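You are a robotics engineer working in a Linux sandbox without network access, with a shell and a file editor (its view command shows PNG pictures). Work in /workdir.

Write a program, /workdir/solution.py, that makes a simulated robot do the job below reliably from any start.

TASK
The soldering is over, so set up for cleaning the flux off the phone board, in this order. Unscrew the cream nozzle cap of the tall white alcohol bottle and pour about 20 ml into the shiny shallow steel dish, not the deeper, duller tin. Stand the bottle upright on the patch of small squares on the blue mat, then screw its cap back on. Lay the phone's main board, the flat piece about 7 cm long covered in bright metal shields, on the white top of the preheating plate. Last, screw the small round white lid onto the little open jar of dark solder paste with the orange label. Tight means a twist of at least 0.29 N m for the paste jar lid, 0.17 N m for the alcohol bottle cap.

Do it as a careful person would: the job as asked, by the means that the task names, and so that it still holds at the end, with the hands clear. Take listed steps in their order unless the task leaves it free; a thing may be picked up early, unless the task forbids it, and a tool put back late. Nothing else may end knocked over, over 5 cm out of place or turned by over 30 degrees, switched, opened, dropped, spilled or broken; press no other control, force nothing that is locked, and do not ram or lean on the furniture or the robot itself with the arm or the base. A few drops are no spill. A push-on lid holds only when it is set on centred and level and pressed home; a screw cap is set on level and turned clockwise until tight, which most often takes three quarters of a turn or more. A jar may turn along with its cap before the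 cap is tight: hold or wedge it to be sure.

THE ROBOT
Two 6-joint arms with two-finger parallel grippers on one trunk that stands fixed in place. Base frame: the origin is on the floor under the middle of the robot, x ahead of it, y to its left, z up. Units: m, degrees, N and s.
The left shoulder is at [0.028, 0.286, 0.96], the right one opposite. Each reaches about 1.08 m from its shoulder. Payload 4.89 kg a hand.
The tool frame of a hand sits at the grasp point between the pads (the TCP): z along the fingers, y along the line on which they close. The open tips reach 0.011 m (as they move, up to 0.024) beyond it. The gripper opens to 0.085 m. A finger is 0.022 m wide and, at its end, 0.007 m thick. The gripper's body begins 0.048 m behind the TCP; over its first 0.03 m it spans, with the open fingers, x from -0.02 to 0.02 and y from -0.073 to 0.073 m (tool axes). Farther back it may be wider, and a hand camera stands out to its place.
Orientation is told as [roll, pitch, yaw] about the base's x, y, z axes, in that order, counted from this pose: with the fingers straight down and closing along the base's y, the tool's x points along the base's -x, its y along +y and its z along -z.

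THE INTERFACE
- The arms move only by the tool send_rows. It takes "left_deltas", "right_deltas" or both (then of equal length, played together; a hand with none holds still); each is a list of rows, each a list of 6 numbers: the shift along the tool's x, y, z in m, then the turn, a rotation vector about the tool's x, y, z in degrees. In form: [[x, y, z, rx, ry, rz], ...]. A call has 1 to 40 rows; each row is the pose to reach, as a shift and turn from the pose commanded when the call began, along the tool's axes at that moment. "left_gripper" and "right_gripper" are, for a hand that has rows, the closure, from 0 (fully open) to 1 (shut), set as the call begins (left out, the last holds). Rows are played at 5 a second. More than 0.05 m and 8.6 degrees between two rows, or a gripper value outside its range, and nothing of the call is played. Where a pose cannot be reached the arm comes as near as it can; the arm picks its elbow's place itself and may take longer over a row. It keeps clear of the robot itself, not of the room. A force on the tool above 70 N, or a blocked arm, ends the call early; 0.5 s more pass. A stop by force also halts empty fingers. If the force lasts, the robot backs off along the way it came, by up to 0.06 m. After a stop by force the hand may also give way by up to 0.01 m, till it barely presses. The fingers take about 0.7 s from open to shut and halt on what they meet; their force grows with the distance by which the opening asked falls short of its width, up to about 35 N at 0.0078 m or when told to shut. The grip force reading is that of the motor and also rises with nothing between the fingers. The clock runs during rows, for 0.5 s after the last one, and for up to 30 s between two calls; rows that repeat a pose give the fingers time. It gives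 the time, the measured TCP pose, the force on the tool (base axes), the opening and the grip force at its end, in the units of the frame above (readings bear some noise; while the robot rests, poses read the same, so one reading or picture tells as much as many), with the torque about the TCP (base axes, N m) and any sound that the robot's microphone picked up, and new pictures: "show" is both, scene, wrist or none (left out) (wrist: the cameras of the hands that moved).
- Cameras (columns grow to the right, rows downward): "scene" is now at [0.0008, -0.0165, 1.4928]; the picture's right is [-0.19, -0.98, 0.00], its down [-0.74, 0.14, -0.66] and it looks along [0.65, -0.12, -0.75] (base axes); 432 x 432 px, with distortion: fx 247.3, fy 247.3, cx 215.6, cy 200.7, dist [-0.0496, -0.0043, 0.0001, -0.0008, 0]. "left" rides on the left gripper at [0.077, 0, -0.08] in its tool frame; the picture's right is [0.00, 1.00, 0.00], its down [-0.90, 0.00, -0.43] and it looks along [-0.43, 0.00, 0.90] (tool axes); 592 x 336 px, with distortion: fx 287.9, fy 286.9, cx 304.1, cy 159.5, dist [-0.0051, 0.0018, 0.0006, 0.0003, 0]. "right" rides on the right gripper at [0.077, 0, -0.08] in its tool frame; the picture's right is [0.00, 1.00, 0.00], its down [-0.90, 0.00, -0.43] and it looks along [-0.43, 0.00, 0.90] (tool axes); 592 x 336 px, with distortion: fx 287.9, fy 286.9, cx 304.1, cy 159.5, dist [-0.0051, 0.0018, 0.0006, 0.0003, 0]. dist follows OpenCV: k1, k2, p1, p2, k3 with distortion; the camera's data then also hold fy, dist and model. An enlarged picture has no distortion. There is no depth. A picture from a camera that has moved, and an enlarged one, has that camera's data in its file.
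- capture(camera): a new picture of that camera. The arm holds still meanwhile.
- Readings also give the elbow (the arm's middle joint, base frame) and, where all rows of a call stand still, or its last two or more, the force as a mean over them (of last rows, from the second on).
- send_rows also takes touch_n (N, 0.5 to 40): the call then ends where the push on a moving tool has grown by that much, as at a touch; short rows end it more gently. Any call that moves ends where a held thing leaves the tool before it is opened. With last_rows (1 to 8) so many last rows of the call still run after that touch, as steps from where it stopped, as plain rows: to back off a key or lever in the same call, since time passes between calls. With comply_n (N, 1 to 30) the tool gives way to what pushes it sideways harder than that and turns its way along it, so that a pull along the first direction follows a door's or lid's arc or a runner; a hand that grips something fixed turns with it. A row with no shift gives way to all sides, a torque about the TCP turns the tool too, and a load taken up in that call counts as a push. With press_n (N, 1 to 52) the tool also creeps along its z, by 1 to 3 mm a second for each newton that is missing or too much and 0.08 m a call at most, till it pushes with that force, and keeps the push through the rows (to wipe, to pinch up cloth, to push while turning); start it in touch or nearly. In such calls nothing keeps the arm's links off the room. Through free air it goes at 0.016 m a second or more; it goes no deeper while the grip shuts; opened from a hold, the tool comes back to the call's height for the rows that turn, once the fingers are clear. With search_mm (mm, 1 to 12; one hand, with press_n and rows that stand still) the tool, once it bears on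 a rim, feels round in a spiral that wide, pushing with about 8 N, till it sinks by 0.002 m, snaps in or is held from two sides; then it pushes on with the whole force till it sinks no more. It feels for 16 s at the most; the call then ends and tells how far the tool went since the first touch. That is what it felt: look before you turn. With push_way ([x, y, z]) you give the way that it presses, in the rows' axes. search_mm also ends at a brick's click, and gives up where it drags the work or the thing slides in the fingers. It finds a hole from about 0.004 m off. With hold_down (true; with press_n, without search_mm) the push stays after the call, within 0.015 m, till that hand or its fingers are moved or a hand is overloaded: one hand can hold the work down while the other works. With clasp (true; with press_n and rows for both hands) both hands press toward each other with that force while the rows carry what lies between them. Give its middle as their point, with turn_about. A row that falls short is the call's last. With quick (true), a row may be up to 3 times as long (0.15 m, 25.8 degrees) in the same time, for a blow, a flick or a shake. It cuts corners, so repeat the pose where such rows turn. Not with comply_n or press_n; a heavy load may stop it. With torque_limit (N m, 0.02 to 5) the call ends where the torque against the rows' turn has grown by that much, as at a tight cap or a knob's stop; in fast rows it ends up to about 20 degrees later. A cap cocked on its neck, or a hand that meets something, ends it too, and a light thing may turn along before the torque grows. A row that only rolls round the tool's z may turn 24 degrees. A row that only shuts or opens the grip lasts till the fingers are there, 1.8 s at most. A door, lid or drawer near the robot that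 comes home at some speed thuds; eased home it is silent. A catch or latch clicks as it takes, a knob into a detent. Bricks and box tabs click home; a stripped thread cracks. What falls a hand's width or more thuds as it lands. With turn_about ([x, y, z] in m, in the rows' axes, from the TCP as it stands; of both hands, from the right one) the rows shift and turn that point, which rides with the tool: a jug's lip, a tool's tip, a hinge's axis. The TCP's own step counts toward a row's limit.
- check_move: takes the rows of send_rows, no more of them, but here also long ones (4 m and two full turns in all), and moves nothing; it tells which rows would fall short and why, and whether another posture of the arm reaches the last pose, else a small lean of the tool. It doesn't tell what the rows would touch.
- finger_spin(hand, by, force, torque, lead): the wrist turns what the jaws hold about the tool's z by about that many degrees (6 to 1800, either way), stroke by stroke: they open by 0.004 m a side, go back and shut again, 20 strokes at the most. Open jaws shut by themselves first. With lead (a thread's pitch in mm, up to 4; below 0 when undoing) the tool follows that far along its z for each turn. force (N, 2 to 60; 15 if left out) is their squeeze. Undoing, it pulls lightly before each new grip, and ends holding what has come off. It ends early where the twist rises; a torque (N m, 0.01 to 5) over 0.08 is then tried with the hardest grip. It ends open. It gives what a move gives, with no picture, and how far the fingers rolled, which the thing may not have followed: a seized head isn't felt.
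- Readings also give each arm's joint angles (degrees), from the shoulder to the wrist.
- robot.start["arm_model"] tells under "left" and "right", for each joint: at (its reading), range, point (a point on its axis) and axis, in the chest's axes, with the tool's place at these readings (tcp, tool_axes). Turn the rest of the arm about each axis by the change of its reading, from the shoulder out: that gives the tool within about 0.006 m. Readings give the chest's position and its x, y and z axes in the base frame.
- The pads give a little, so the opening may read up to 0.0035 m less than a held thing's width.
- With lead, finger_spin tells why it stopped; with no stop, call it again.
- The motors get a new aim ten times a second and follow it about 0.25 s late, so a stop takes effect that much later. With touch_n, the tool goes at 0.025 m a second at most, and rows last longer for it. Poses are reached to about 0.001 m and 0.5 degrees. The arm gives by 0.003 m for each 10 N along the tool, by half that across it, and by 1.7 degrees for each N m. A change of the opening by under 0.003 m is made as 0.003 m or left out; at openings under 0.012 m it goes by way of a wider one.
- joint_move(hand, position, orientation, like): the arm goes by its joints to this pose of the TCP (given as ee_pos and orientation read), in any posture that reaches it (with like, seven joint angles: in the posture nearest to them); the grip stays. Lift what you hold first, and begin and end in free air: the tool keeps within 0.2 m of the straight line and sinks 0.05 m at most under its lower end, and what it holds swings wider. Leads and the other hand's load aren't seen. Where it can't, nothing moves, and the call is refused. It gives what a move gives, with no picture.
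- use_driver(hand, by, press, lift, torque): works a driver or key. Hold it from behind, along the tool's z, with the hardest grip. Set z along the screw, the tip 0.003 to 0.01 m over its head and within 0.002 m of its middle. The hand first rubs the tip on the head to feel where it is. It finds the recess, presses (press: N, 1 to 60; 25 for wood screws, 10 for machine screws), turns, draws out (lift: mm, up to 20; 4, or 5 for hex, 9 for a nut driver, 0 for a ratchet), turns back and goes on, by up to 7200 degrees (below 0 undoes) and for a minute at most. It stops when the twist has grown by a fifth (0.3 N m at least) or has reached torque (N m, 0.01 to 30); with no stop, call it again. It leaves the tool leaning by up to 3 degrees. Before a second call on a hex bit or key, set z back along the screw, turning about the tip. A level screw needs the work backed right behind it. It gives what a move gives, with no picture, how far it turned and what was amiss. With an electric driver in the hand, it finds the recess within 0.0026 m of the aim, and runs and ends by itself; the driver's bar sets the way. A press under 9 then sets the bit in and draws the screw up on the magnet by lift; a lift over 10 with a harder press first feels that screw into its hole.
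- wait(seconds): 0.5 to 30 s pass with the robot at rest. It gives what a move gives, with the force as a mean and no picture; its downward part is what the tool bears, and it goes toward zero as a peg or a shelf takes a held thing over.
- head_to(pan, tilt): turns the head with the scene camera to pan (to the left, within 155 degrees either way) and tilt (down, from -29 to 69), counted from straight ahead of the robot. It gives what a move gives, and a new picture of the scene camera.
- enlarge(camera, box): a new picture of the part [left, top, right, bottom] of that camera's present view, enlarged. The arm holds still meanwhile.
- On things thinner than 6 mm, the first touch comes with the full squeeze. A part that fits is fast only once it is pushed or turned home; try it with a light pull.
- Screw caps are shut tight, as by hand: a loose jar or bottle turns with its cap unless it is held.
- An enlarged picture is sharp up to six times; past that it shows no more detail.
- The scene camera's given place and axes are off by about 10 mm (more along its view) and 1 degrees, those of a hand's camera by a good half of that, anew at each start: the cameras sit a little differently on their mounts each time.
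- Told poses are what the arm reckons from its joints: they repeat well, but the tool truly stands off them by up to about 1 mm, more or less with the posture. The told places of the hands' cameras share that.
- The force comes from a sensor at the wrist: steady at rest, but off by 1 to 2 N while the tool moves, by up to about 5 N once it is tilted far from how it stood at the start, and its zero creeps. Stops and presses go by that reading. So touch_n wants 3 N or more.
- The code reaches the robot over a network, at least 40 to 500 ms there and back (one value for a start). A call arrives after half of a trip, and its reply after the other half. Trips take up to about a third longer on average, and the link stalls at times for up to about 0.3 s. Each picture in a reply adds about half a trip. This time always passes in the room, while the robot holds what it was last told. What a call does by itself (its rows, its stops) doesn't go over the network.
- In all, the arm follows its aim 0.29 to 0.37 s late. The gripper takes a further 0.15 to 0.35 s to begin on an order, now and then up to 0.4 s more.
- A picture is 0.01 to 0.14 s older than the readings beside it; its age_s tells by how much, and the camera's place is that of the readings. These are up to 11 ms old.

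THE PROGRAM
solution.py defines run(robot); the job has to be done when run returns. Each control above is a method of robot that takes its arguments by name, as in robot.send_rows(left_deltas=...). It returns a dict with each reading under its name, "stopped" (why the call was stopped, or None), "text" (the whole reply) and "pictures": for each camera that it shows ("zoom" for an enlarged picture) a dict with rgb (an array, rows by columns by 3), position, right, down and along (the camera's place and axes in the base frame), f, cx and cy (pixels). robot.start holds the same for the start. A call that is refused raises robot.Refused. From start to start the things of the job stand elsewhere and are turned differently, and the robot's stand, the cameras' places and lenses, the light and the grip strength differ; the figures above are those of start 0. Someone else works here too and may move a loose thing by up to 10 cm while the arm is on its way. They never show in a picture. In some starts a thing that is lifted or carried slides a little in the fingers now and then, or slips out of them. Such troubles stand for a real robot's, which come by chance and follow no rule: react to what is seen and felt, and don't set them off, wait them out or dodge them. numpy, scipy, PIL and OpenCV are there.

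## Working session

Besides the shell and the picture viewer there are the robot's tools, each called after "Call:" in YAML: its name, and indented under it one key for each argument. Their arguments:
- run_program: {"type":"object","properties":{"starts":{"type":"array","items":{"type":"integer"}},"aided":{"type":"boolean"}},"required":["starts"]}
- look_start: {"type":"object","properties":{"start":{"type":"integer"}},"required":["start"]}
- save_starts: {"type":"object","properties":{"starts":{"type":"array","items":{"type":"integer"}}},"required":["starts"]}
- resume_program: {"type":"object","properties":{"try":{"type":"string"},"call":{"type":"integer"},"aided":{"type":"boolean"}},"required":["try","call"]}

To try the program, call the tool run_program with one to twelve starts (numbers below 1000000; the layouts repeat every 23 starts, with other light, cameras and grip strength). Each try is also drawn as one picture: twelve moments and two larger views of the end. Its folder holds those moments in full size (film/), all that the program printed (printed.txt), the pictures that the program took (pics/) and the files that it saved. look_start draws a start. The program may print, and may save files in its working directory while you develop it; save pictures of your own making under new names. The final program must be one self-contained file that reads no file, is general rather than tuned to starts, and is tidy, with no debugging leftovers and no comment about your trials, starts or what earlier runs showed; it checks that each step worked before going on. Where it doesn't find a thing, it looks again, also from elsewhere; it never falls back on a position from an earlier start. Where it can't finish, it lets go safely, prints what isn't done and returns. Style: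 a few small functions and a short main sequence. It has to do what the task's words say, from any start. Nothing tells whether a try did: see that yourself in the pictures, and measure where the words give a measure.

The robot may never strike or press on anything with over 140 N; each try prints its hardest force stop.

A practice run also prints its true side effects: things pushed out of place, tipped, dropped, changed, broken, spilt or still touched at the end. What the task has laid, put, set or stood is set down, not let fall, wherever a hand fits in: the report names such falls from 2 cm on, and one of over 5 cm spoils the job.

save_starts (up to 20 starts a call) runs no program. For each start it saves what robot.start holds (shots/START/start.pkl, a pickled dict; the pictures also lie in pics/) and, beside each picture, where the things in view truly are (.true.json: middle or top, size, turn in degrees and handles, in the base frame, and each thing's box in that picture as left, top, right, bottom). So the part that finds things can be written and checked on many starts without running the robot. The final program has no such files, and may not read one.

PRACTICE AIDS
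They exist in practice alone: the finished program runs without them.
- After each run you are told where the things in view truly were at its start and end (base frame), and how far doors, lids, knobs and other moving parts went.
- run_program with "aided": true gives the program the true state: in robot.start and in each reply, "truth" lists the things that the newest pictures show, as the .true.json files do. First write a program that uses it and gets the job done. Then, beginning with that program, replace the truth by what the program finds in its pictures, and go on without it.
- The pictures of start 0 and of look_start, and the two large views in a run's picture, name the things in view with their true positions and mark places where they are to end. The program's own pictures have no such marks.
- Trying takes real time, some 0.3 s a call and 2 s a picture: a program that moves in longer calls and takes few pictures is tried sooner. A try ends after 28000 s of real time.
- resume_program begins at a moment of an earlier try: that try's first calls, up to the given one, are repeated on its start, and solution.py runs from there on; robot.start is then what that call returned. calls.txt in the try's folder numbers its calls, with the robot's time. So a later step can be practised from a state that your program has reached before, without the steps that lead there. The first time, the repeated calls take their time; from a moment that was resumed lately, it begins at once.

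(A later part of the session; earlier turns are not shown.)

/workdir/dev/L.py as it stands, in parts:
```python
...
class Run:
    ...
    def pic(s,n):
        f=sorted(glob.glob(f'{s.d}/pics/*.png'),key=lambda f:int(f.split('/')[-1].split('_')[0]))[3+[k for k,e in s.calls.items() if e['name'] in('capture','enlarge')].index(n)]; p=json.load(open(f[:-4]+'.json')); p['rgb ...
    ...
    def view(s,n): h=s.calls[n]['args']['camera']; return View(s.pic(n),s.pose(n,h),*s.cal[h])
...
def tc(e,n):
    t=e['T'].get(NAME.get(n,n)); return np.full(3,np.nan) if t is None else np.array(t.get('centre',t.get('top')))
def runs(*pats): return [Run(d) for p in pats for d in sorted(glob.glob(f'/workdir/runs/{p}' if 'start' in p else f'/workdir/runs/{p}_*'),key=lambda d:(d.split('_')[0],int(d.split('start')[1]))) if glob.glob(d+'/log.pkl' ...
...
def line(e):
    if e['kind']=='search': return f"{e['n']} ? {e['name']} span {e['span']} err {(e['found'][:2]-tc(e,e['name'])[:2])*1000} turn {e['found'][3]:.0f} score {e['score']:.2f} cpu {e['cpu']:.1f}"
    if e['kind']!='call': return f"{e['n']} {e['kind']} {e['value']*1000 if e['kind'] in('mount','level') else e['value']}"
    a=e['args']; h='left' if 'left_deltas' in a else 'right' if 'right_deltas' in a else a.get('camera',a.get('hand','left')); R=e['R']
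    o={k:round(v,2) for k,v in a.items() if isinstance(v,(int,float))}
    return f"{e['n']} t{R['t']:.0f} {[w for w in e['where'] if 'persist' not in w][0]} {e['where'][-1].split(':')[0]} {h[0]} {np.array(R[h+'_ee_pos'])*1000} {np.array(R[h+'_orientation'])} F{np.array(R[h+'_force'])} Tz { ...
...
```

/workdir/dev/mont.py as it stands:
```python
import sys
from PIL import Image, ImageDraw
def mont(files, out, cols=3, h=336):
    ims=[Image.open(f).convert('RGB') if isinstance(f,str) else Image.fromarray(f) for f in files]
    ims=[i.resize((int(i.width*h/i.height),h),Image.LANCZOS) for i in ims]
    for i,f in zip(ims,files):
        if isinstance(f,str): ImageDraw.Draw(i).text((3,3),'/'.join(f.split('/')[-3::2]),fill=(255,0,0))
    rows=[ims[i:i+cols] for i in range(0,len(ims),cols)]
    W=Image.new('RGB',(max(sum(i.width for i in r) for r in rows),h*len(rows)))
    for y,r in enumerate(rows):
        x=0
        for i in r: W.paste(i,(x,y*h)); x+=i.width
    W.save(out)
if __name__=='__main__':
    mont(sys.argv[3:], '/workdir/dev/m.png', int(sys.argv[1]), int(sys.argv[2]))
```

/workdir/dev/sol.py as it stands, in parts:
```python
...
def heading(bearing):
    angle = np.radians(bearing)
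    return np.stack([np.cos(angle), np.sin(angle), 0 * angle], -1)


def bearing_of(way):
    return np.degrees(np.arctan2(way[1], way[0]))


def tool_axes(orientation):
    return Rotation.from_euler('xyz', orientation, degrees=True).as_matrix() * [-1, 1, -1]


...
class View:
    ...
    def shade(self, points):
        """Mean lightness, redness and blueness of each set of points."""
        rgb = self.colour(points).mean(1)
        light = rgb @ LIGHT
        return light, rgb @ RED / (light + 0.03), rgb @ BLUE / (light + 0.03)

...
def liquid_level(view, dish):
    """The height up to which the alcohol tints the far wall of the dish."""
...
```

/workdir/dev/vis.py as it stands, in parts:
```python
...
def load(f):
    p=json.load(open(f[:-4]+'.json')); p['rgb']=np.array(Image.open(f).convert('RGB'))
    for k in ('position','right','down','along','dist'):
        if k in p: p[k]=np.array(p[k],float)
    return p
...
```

View /workdir/runs/037_start134/film.png

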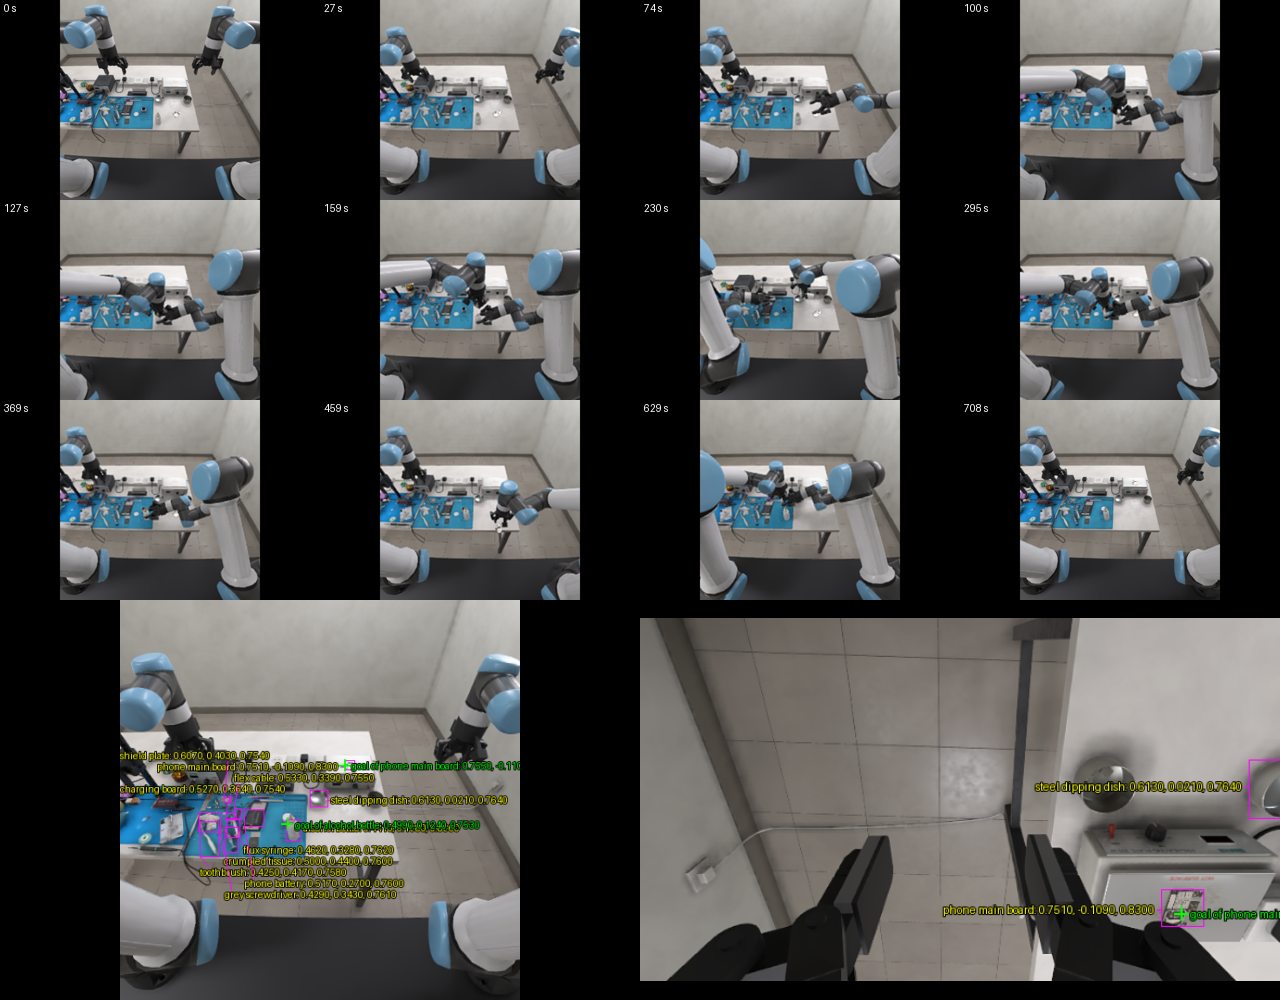

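```bash
cd /workdir/dev && cat tw.py | head -20; cat > po.py <<'E'
from L import *
import sys
for r in runs(*sys.argv[1:]):
    out=[]; f=None
    for e in r.L:
        if e['kind']=='level':
            f=f or e['value']; t=e['T']; d=t['steel dipping dish']
            ml=[v for k,v in d.items() if 'ml' in k or 'hold' in k or 'liq' in k]
            ax=tool_axes(e['R']['right_orientation']); dip=np.degrees(np.arctan2(-ax[2,2],ax[2,0]))
            out.append((dip-24,(e['value']-f)*3420,ml))
    print(r.id,' '.join(f"{a:.0f}:{b:.1f}/{c[0] if c else ''}" for a,b,c in out if b>1 or (c and c[0])))
E
python po.py 037
```

```text
from L import *
for r in runs(*sys.argv[1:]):
    o=[]
    for w in ('unscrew','cap_bottle','start_lid','tighten_lid'):
        c=[e for e in r.of('call',w) if 'screw' in ' '.join(e['where']) and 'left_deltas' in e['args']]
        if not c: continue
        a=sum(e['args']['left_deltas'][0][5] for e in c if e['left_finger_force']>8)
        o.append(f"{w[:5]} {a:.0f}° Tz {max(abs(e['left_torque'][2]) for e in c):.2f} dz {1000*(c[-1]['left_ee_pos'][2]-c[0]['left_ee_pos'][2]):.1f} F {max(np.hypot(*e['left_force'][:2]) for e in c):.0f}/{max(e['left_force'][2] for e in c):.0f}")
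    lv=[e['value'] for e in r.L if e['kind']=='level']
    print(r.id[2:],'%.1f ml'%((lv[-1]-lv[0])*3420) if lv else '',*o,sep=' | ')
037_start129 89:1.0/ 92:6.5/ 95:14.7/ 96:19.5/
037_start134 86:1.0/ 89:8.9/ 92:18.1/ 93:19.5/
037_start138 89:2.7/ 92:10.6/ 95:17.4/ 95:19.5/
037_start139 89:9.9/ 92:18.1/ 92:19.5/
037_start140 89:5.1/ 92:12.3/ 94:18.1/ 95:19.2/
037_start141 89:8.2/ 92:16.8/ 93:20.5/
037_start142 101:4.1/ 104:9.2/ 107:17.1/ 108:19.5/
037_start143 86:3.1/ 89:10.9/ 91:17.4/ 92:21.2/
037_start144 89:2.7/ 92:9.9/ 95:23.9/
037_start145 89:9.6/ 92:18.8/
037_start146 62:1.4/ 77:1.4/ 80:1.4/ 83:1.4/ 86:4.1/ 89:11.6/ 91:16.4/ 92:18.5/ 93:21.9/
037_start157 86:2.1/ 89:8.2/ 92:16.1/ 93:16.4/ 94:20.9/
```

```bash
cd /workdir/dev && cat > t2.py <<'E'
from L import *
import matplotlib; matplotlib.use('Agg'); import matplotlib.pyplot as plt
R=runs('037_start144','037_start146','037_start157','037_start139')
fig,ax=plt.subplots(4,3,figsize=(15,13))
for i,r in enumerate(R):
    lv=[e for e in r.L if e['kind']=='level']
    for e in [lv[0]]+lv[-4:]:
        v=r.view(e['n']); dish=[s for s in r.L if s['kind']=='search' and s['n']==e['n']][0]['found'][:3]
        heights = np.arange(0.005, 0.024, 0.0001)[:, None, None]
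        wall = heading(bearing_of(dish - v.eye) + np.r_[-45:-10, 10:45])
        _, red, blue = v.shade(dish + wall * (0.0318 + 0.085 * heights) + heights * Z)
        l,=ax[i,0].plot(heights.ravel()*1000,blue-red); ax[i,0].axvline(e['value']*1000,color=l.get_color())
    for j,e in enumerate(lv[-2:]):
        ax[i,j+1].imshow(r.pic(e['n'])['rgb']); ax[i,j+1].axis('off')
    ax[i,0].set_title(r.id)
plt.tight_layout(); plt.savefig('/tmp/a.png',dpi=80)
E
python t2.py
```

```text
Traceback (most recent call last):
  File "/workdir/dev/t2.py", line 2, in <module>
    import matplotlib; matplotlib.use('Agg'); import matplotlib.pyplot as plt
    ^^^^^^^^^^^^^^^^^
ModuleNotFoundError: No module named 'matplotlib'
```

View /tmp/a.png

```text
The path /tmp/a.png does not exist. Please provide a valid path.
```

```bash
cd /workdir/dev && cat > t2.py <<'E'
from L import *
R=runs(*sys.argv[1:])
rows=[]
for i,r in enumerate(R):
    lv=[e for e in r.L if e['kind']=='level']
    P=np.full((260,480,3),255,np.uint8)
    for e,c in zip([lv[0]]+lv[-4:],[(0,0,0),(0,0,255),(0,160,0),(230,150,0),(255,0,0)]):
        v=r.view(e['n']); dish=[s for s in r.L if s['kind']=='search' and s['n']==e['n']][0]['found'][:3]
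        heights = np.arange(0.005, 0.024, 0.0001)[:, None, None]
        wall = heading(bearing_of(dish - v.eye) + np.r_[-45:-10, 10:45])
        _, red, blue = v.shade(dish + wall * (0.0318 + 0.085 * heights) + heights * Z)
        pts=np.c_[(heights.ravel()-.005)/.019*480,230-(blue-red)*1000].astype(np.int32)
        cv2.polylines(P,[pts],False,c,1); x=int((e['value']-.005)/.019*480); cv2.line(P,(x,0),(x,260),c,1)
    cv2.putText(P,r.id,(300,20),0,.6,(0,0,0))
    rows.append(np.hstack([P]+[cv2.resize(r.pic(e['n'])['rgb'],(440,260)) for e in lv[-2:]]))
Image.fromarray(np.vstack(rows)).save('/tmp/a.png')
E
python t2.py 037_start144 037_start146 037_start157 037_start139
```

```text
(no output)
```

View /tmp/a.png

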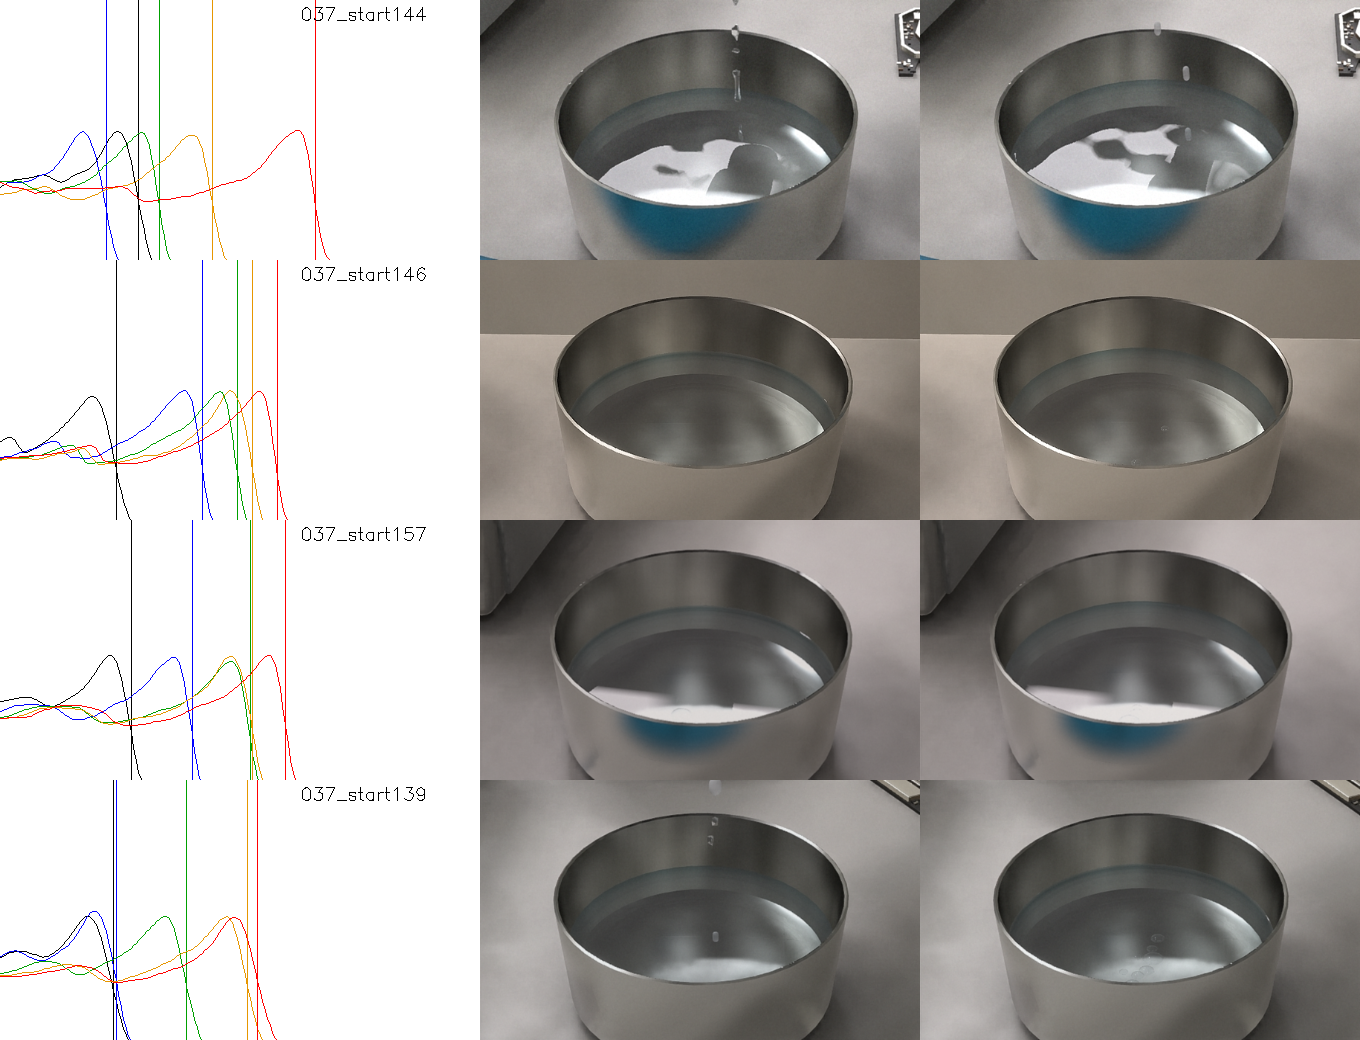

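```bash
cd /workdir/dev && cat > t3.py <<'E'
from L import *
for r in runs(*sys.argv[1:]):
    lv=[e for e in r.L if e['kind']=='level']
    if not lv: continue
    D=np.array([[s for s in r.L if s['kind']=='search' and s['n']==e['n']][0]['found'][:3] for e in lv])
    a=np.array([e['value'] for e in lv]); b=np.array([liquid_level(r.view(e['n']),D[0]) for e in lv])
    T=np.array([tc(e,'dish') for e in lv])
    print(r.id[2:],'fit range',np.ptp(D,0)[:2]*1000,'err0',(D[0]-T[0])[:2]*1000,'l0 %.1f'%(b[0]*1000),'| refit noise %.1f end %.1f'%(np.ptp(a[:9])*3420,(a[-1]-a[0])*3420),'| fixed noise %.1f'%(np.ptp(b[:9])*3420),(b[-5:]-b[0])*3420)
E
python t3.py 036 037
```

```text
6_start126 fit range [0.3 0.2] err0 [-2.9  2. ] l0 9.0 | refit noise 0.0 end 19.8 | fixed noise 0.3 [ 4.1  9.6 17.4 18.5 20.2]
6_start127 fit range [1.8 0.9] err0 [0.4 3. ] l0 9.3 | refit noise 0.7 end 19.5 | fixed noise 0.3 [ 0.3  0.3  5.5 13.3 19.5]
6_start128 fit range [0.5 0.3] err0 [-0.3 -0.4] l0 9.9 | refit noise 0.3 end 18.8 | fixed noise 0.0 [ 0.   5.1 13.7 18.5 19.2]
6_start129 fit range [1.1 0.7] err0 [0.3 1. ] l0 9.6 | refit noise 1.4 end 20.9 | fixed noise 0.0 [ 3.4  9.9 17.4 18.1 20.9]
6_start130 fit range [0.2 0.5] err0 [-0.1 -1.4] l0 9.9 | refit noise 0.7 end 19.2 | fixed noise 0.0 [ 0.   3.1 11.3 18.8 19.5]
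6_start131 fit range [0.5 0.3] err0 [-0.2  0.7] l0 9.3 | refit noise 0.0 end 19.5 | fixed noise 0.0 [ 0.   4.4 13.7 17.4 19.5]
6_start132 fit range [0.4 0.6] err0 [-0.5 -2.8] l0 9.9 | refit noise 0.3 end 20.5 | fixed noise 0.3 [ 0.3  8.2 17.1 18.1 20.9]
6_start133 fit range [0.7 0.3] err0 [-1.   5.1] l0 9.2 | refit noise 0.3 end 19.2 | fixed noise 0.0 [ 0.   0.3  9.2 16.8 19.5]
6_start134 fit range [0.4 0.6] err0 [-0.6 -0. ] l0 9.5 | refit noise 1.0 end 20.9 | fixed noise 0.3 [ 0.3  6.2 14.  16.4 20.9]
6_start135 fit range [0.3 0.8] err0 [-0.5  1.4] l0 9.3 | refit noise 0.7 end 19.8 | fixed noise 0.3 [ 0.3  0.7  8.9 18.1 21.2]
6_start136 fit range [1.3 0.6] err0 [0.  1.5] l0 9.3 | refit noise 1.0 end 18.8 | fixed noise 0.0 [ 0.   3.8 10.3 17.8 19.5]
6_start137 fit range [1.8 2.7] err0 [ 1.6 -3.6] l0 10.3 | refit noise 3.1 end 23.3 | fixed noise 0.0 [ 0.   1.4  9.9 17.1 22.6]
7_start129 fit range [1.5 0.7] err0 [1.2 1.1] l0 9.8 | refit noise 1.7 end 19.5 | fixed noise 0.3 [-0.3  2.1  7.9 16.1 20.5]
7_start134 fit range [0.4 0.6] err0 [-0.9 -0.3] l0 9.6 | refit noise 0.3 end 19.5 | fixed noise 0.0 [ 0.   1.   9.9 18.8 20.5]
7_start138 fit range [1.3 0.8] err0 [0.  0.8] l0 9.7 | refit noise 1.7 end 19.5 | fixed noise 0.3 [-0.3  3.8 11.3 17.8 19.5]
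7_start139 fit range [0.9 0.4] err0 [-0.1  1.2] l0 9.5 | refit noise 0.3 end 19.5 | fixed noise 0.3 [ 0.   0.7 10.3 18.5 19.8]
7_start140 fit range [0.8 0.7] err0 [ 0.5 -1.5] l0 9.7 | refit noise 1.0 end 19.2 | fixed noise 0.3 [ 0.   4.4 12.  17.8 17.8]
7_start141 fit range [0.7 0.8] err0 [ 1.3 -1.4] l0 9.7 | refit noise 1.0 end 20.5 | fixed noise 0.0 [ 0.   0.   7.9 17.4 21.2]
7_start142 fit range [0.6 0.3] err0 [-0.1 -1.2] l0 9.6 | refit noise 0.3 end 19.5 | fixed noise 0.3 [ 0.   4.1  9.2 17.1 19.8]
7_start143 fit range [0.5 0.6] err0 [ 0.1 -0.3] l0 9.6 | refit noise 0.0 end 21.2 | fixed noise 0.7 [ 0.   3.4 11.3 18.1 21.5]
7_start144 fit range [2.5 2.8] err0 [ 0.2 -4.4] l0 10.5 | refit noise 4.8 end 23.9 | fixed noise 0.3 [ 0.   0.7  7.5 15.  22.2]
7_start145 fit range [0.5 0.3] err0 [ 0.  -3.1] l0 10.2 | refit noise 0.3 end 18.8 | fixed noise 0.3 [ 0.   0.   0.3 10.3 19.2]
7_start146 fit range [1.2 1.4] err0 [ 1.2 -0.2] l0 9.6 | refit noise 2.4 end 21.9 | fixed noise 0.3 [ 2.7 10.3 15.  17.1 20.5]
7_start157 fit range [0.3 0.4] err0 [ 0.5 -3.7] l0 10.2 | refit noise 0.7 end 20.9 | fixed noise 0.3 [ 2.4  8.6 16.8 17.1 21.2]
```

```bash
cd /workdir/dev && cat sl.py; cd ../runs; for d in */; do if grep -q "left the tool" $d/printed.txt $d/calls.txt 2>/dev/null; then echo -n "$d "; fi; done; echo; ls | wc -l; head -c 600 037_start146/calls.txt; cd ../dev; cat > t4.py <<'E'
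import glob,pickle
n=0
for f in sorted(glob.glob('/workdir/runs/*/log.pkl')):
    try: L=pickle.load(open(f,'rb'))
    except Exception as e: continue
    n+=1
    o=[(e['n'],[w.split(':')[0] for w in e['where'] if 'persist' not in w][:3],round(e['t'])) for e in L if isinstance(e,dict) and e.get('kind')=='call' and 'left the tool' in (e.get('stopped') or '')]
    if o: print(f.split('/')[-2],o)
print(n)
E
python t4.py
```

```text
from L import *
# changes of held things in the hand
for r in runs(*sys.argv[1:]):
    last={}; o=[]
    for n,e in r.calls.items():
        for h,names in (('right',('bottle','board')),('left',('cap','lid'))):
            if h+'_ee_pos' not in e['R']: continue
            if e['R'][h+'_finger_force']<8: last.pop(h,None); continue
            P,A=r.pose(n,h)
            for nm in names:
                b=e['fresh'].get(NAME[nm])
                if b and e['name']!='send_rows' and np.linalg.norm(b['centre']-P)<.04:
                    q=A.T@(b['centre']-P)*1000
                    if h in last and np.linalg.norm(q-last[h])>2: o.append(short(f"{n} {nm} {q-last[h]}"))
                    last[h]=q
        for x in e['extra']:
            if 'sound' in x or 'left the tool' in x: o.append(f"{n} {e['where'][-1]} {x[:60]}")
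    print(r.id,'; '.join(o))
011_start0/ 013_start0/ 014_start12/ 014_start19/ 019_start0/ 023_start58/ 030_start110/ 
154
1 1.6 s send_rows
2 3.2 s send_rows
3 4.9 s send_rows
4 5.7 s send_rows
5 5.8 s capture
6 7.0 s send_rows
7 7.9 s send_rows
8 7.9 s capture
9 9.6 s send_rows
10 10.4 s send_rows
11 10.5 s capture
12 11.8 s send_rows
13 12.6 s send_rows
14 12.6 s capture
15 13.9 s send_rows
16 14.7 s send_rows
17 14.8 s capture
18 16.3 s send_rows
19 17.1 s send_rows
20 17.2 s capture
21 20.8 s send_rows
22 22.4 s send_rows
23 23.3 s send_rows
24 23.3 s capture
25 24.6 s send_rows
26 25.4 s send_rows
27 25.5 s capture
28 27.2 s send_rows
29 28.0 s send_rows
30 28.1 s capture
31 29.5 s send_rows
32 30.3 s send_r019_start0 [(204, ['lay_board', 'grasp', 'grip'], 372)]
020_start0 [(76, ['move', 'play'], 121), (127, ['move', 'play'], 197), (173, ['grip', 'play'], 265)]
020_start49 [(89, ['lift_to', 'move', 'play'], 118), (152, ['lift_to', 'move', 'play'], 196)]
020_start53 [(93, ['move', 'play'], 130), (106, ['lift_to', 'move', 'play'], 146), (117, ['grip', 'play'], 160), (166, ['move', 'play'], 223), (179, ['move', 'play'], 239)]
020_start56 [(85, ['lift_to', 'move', 'play'], 131)]
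020_start58 [(71, ['grip', 'play'], 111), (83, ['grip', 'play'], 128), (147, ['lift_to', 'move', 'play'], 220), (179, ['move', 'play'], 266)]
021_start0 [(79, ['rock', 'play'], 138), (247, ['move', 'play'], 409)]
021_start49 [(59, ['grip', 'play'], 96), (78, ['move', 'play'], 121), (201, ['move', 'play'], 290)]
021_start53 [(100, ['move', 'play'], 152), (113, ['grip', 'play'], 172), (128, ['rock', 'play'], 192), (143, ['grip', 'play'], 212), (158, ['grip', 'play'], 232), (173, ['grip', 'play'], 253)]
021_start58 [(43, ['grip', 'play'], 79), (56, ['grip', 'play'], 98), (70, ['rock', 'play'], 117), (104, ['grip', 'play'], 168), (118, ['rock', 'play'], 187), (131, ['grip', 'play'], 204), (169, ['grip', 'play'], 264), (182, ['grip', 'play'], 283), (219, ['rock', 'play'], 340)]
022_start0 [(47, ['grip', 'play'], 86), (112, ['move', 'play'], 186), (152, ['grip', 'play'], 248), (236, ['grip', 'play'], 380), (253, ['grip', 'play'], 404), (276, ['move', 'play'], 440)]
022_start12 [(38, ['grip', 'play'], 63), (53, ['grip', 'play'], 82), (70, ['grip', 'play'], 102), (133, ['grip', 'play'], 188), (148, ['grip', 'play'], 207), (163, ['grip', 'play'], 224), (183, ['grip', 'play'], 247), (200, ['grip', 'play'], 268), (239, ['rock', 'play'], 320)]
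022_start53 [(59, ['grip', 'play'], 92), (98, ['rock', 'play'], 143), (115, ['grip', 'play'], 164), (130, ['grip', 'play'], 184), (147, ['grip', 'play'], 204), (189, ['move', 'play'], 264), (207, ['move', 'play'], 286), (224, ['grip', 'play'], 308), (239, ['grip', 'play'], 326)]
022_start56 [(38, ['grip', 'play'], 67), (68, ['grip', 'play'], 124), (98, ['grip', 'play'], 181), (147, ['grip', 'play'], 277), (249, ['grip', 'play'], 468), (315, ['grip', 'play'], 593), (343, ['grip', 'play'], 646), (373, ['grip', 'play'], 702)]
022_start58 [(36, ['grip', 'play'], 65), (51, ['grip', 'play'], 85), (67, ['rock', 'play'], 105), (82, ['grip', 'play'], 125), (97, ['grip', 'play'], 145), (114, ['grip', 'play'], 169), (131, ['grip', 'play'], 194), (192, ['grip', 'play'], 288), (208, ['rock', 'play'], 309), (223, ['grip', 'play'], 330)]
023_start53 [(59, ['grip', 'play'], 87), (73, ['move', 'play'], 105), (87, ['move', 'play'], 121)]
023_start56 [(60, ['move', 'play'], 93), (74, ['move', 'play'], 112), (88, ['move', 'play'], 130)]
023_start58 [(59, ['grip', 'play'], 93), (72, ['grip', 'play'], 112), (85, ['grip', 'play'], 131), (87, ['over', 'lift_to', 'move'], 134)]
027_start7 [(234, ['lay_board', 'carry_board', 'slide_board'], 374)]
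028_start73 [(216, ['lay_board', 'carry_board', 'slide_board'], 367)]
028_start91 [(213, ['lay_board', 'carry_board', 'slide_board'], 373), (228, ['lay_board', 'carry_board', 'slide_board'], 393), (243, ['lay_board', 'carry_board', 'slide_board'], 413)]
029_start114 [(93, ['grip', 'play'], 134), (219, ['move', 'play'], 307), (237, ['grip', 'play'], 332), (372, ['grip', 'play'], 514)]
029_start69 [(130, ['move', 'play'], 170), (228, ['grip', 'play'], 293)]
029_start89 [(39, ['grip', 'play'], 58), (92, ['grip', 'play'], 129), (146, ['grip', 'play'], 200), (199, ['grip', 'play'], 271), (235, ['grip', 'play'], 318), (253, ['grip', 'play'], 341), (272, ['move', 'play'], 366)]
029_start91 [(39, ['grip', 'play'], 56), (93, ['grip', 'play'], 126), (147, ['grip', 'play'], 195), (363, ['grip', 'play'], 471)]
030_start110 [(94, ['pour', 'line_up', 'travel'], 160)]
030_start97 [(235, ['lay_board', 'carry_board', 'slide_board'], 468)]
032_start94 [(88, ['pour', 'line_up', 'travel'], 140)]
035_start120 [(88, ['pour', 'line_up', 'travel'], 162)]
036_start129 [(351, ['close_jar', 'tighten_lid', 'screw'], 647)]
036_start132 [(268, ['lay_board', 'carry_board', 'travel'], 437)]
036_start135 [(220, ['lay_board', 'carry_board', 'slide_board'], 419)]
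037_start138 [(238, ['lay_board', 'carry_board', 'slide_board'], 436), (258, ['lay_board', 'carry_board', 'slide_board'], 463)]
037_start146 [(134, ['stand_bottle', 'lift_to', 'move'], 221)]
127
```

```bash
cd /workdir/dev && cat ed.py && diff sol.py sol_037.py && grep -n "first_level\|def pour\b\|def pour(" sol.py
```

```text
def sub(*pairs, f='/workdir/dev/sol.py'):
    s=open(f).read()
    for a,b in zip(pairs[::2],pairs[1::2]):
        assert s.count(a)==1,(s.count(a),a); s=s.replace(a,b)
    open(f,'w').write(s)
def between(a,b,new,f='/workdir/dev/sol.py'):
    s=open(f).read(); assert s.count(a)==1,(s.count(a),a); i=s.index(a); j=s.index(b,i+1) if b else len(s); open(f,'w').write(s[:i]+new+s[j:])
476:        self.arm_offset, self.first_level = np.zeros(3), None
688:def pour(bench):
698:            bench.first_level = bench.first_level or level
699:            poured = (level - bench.first_level) * ML_PER_METRE
```

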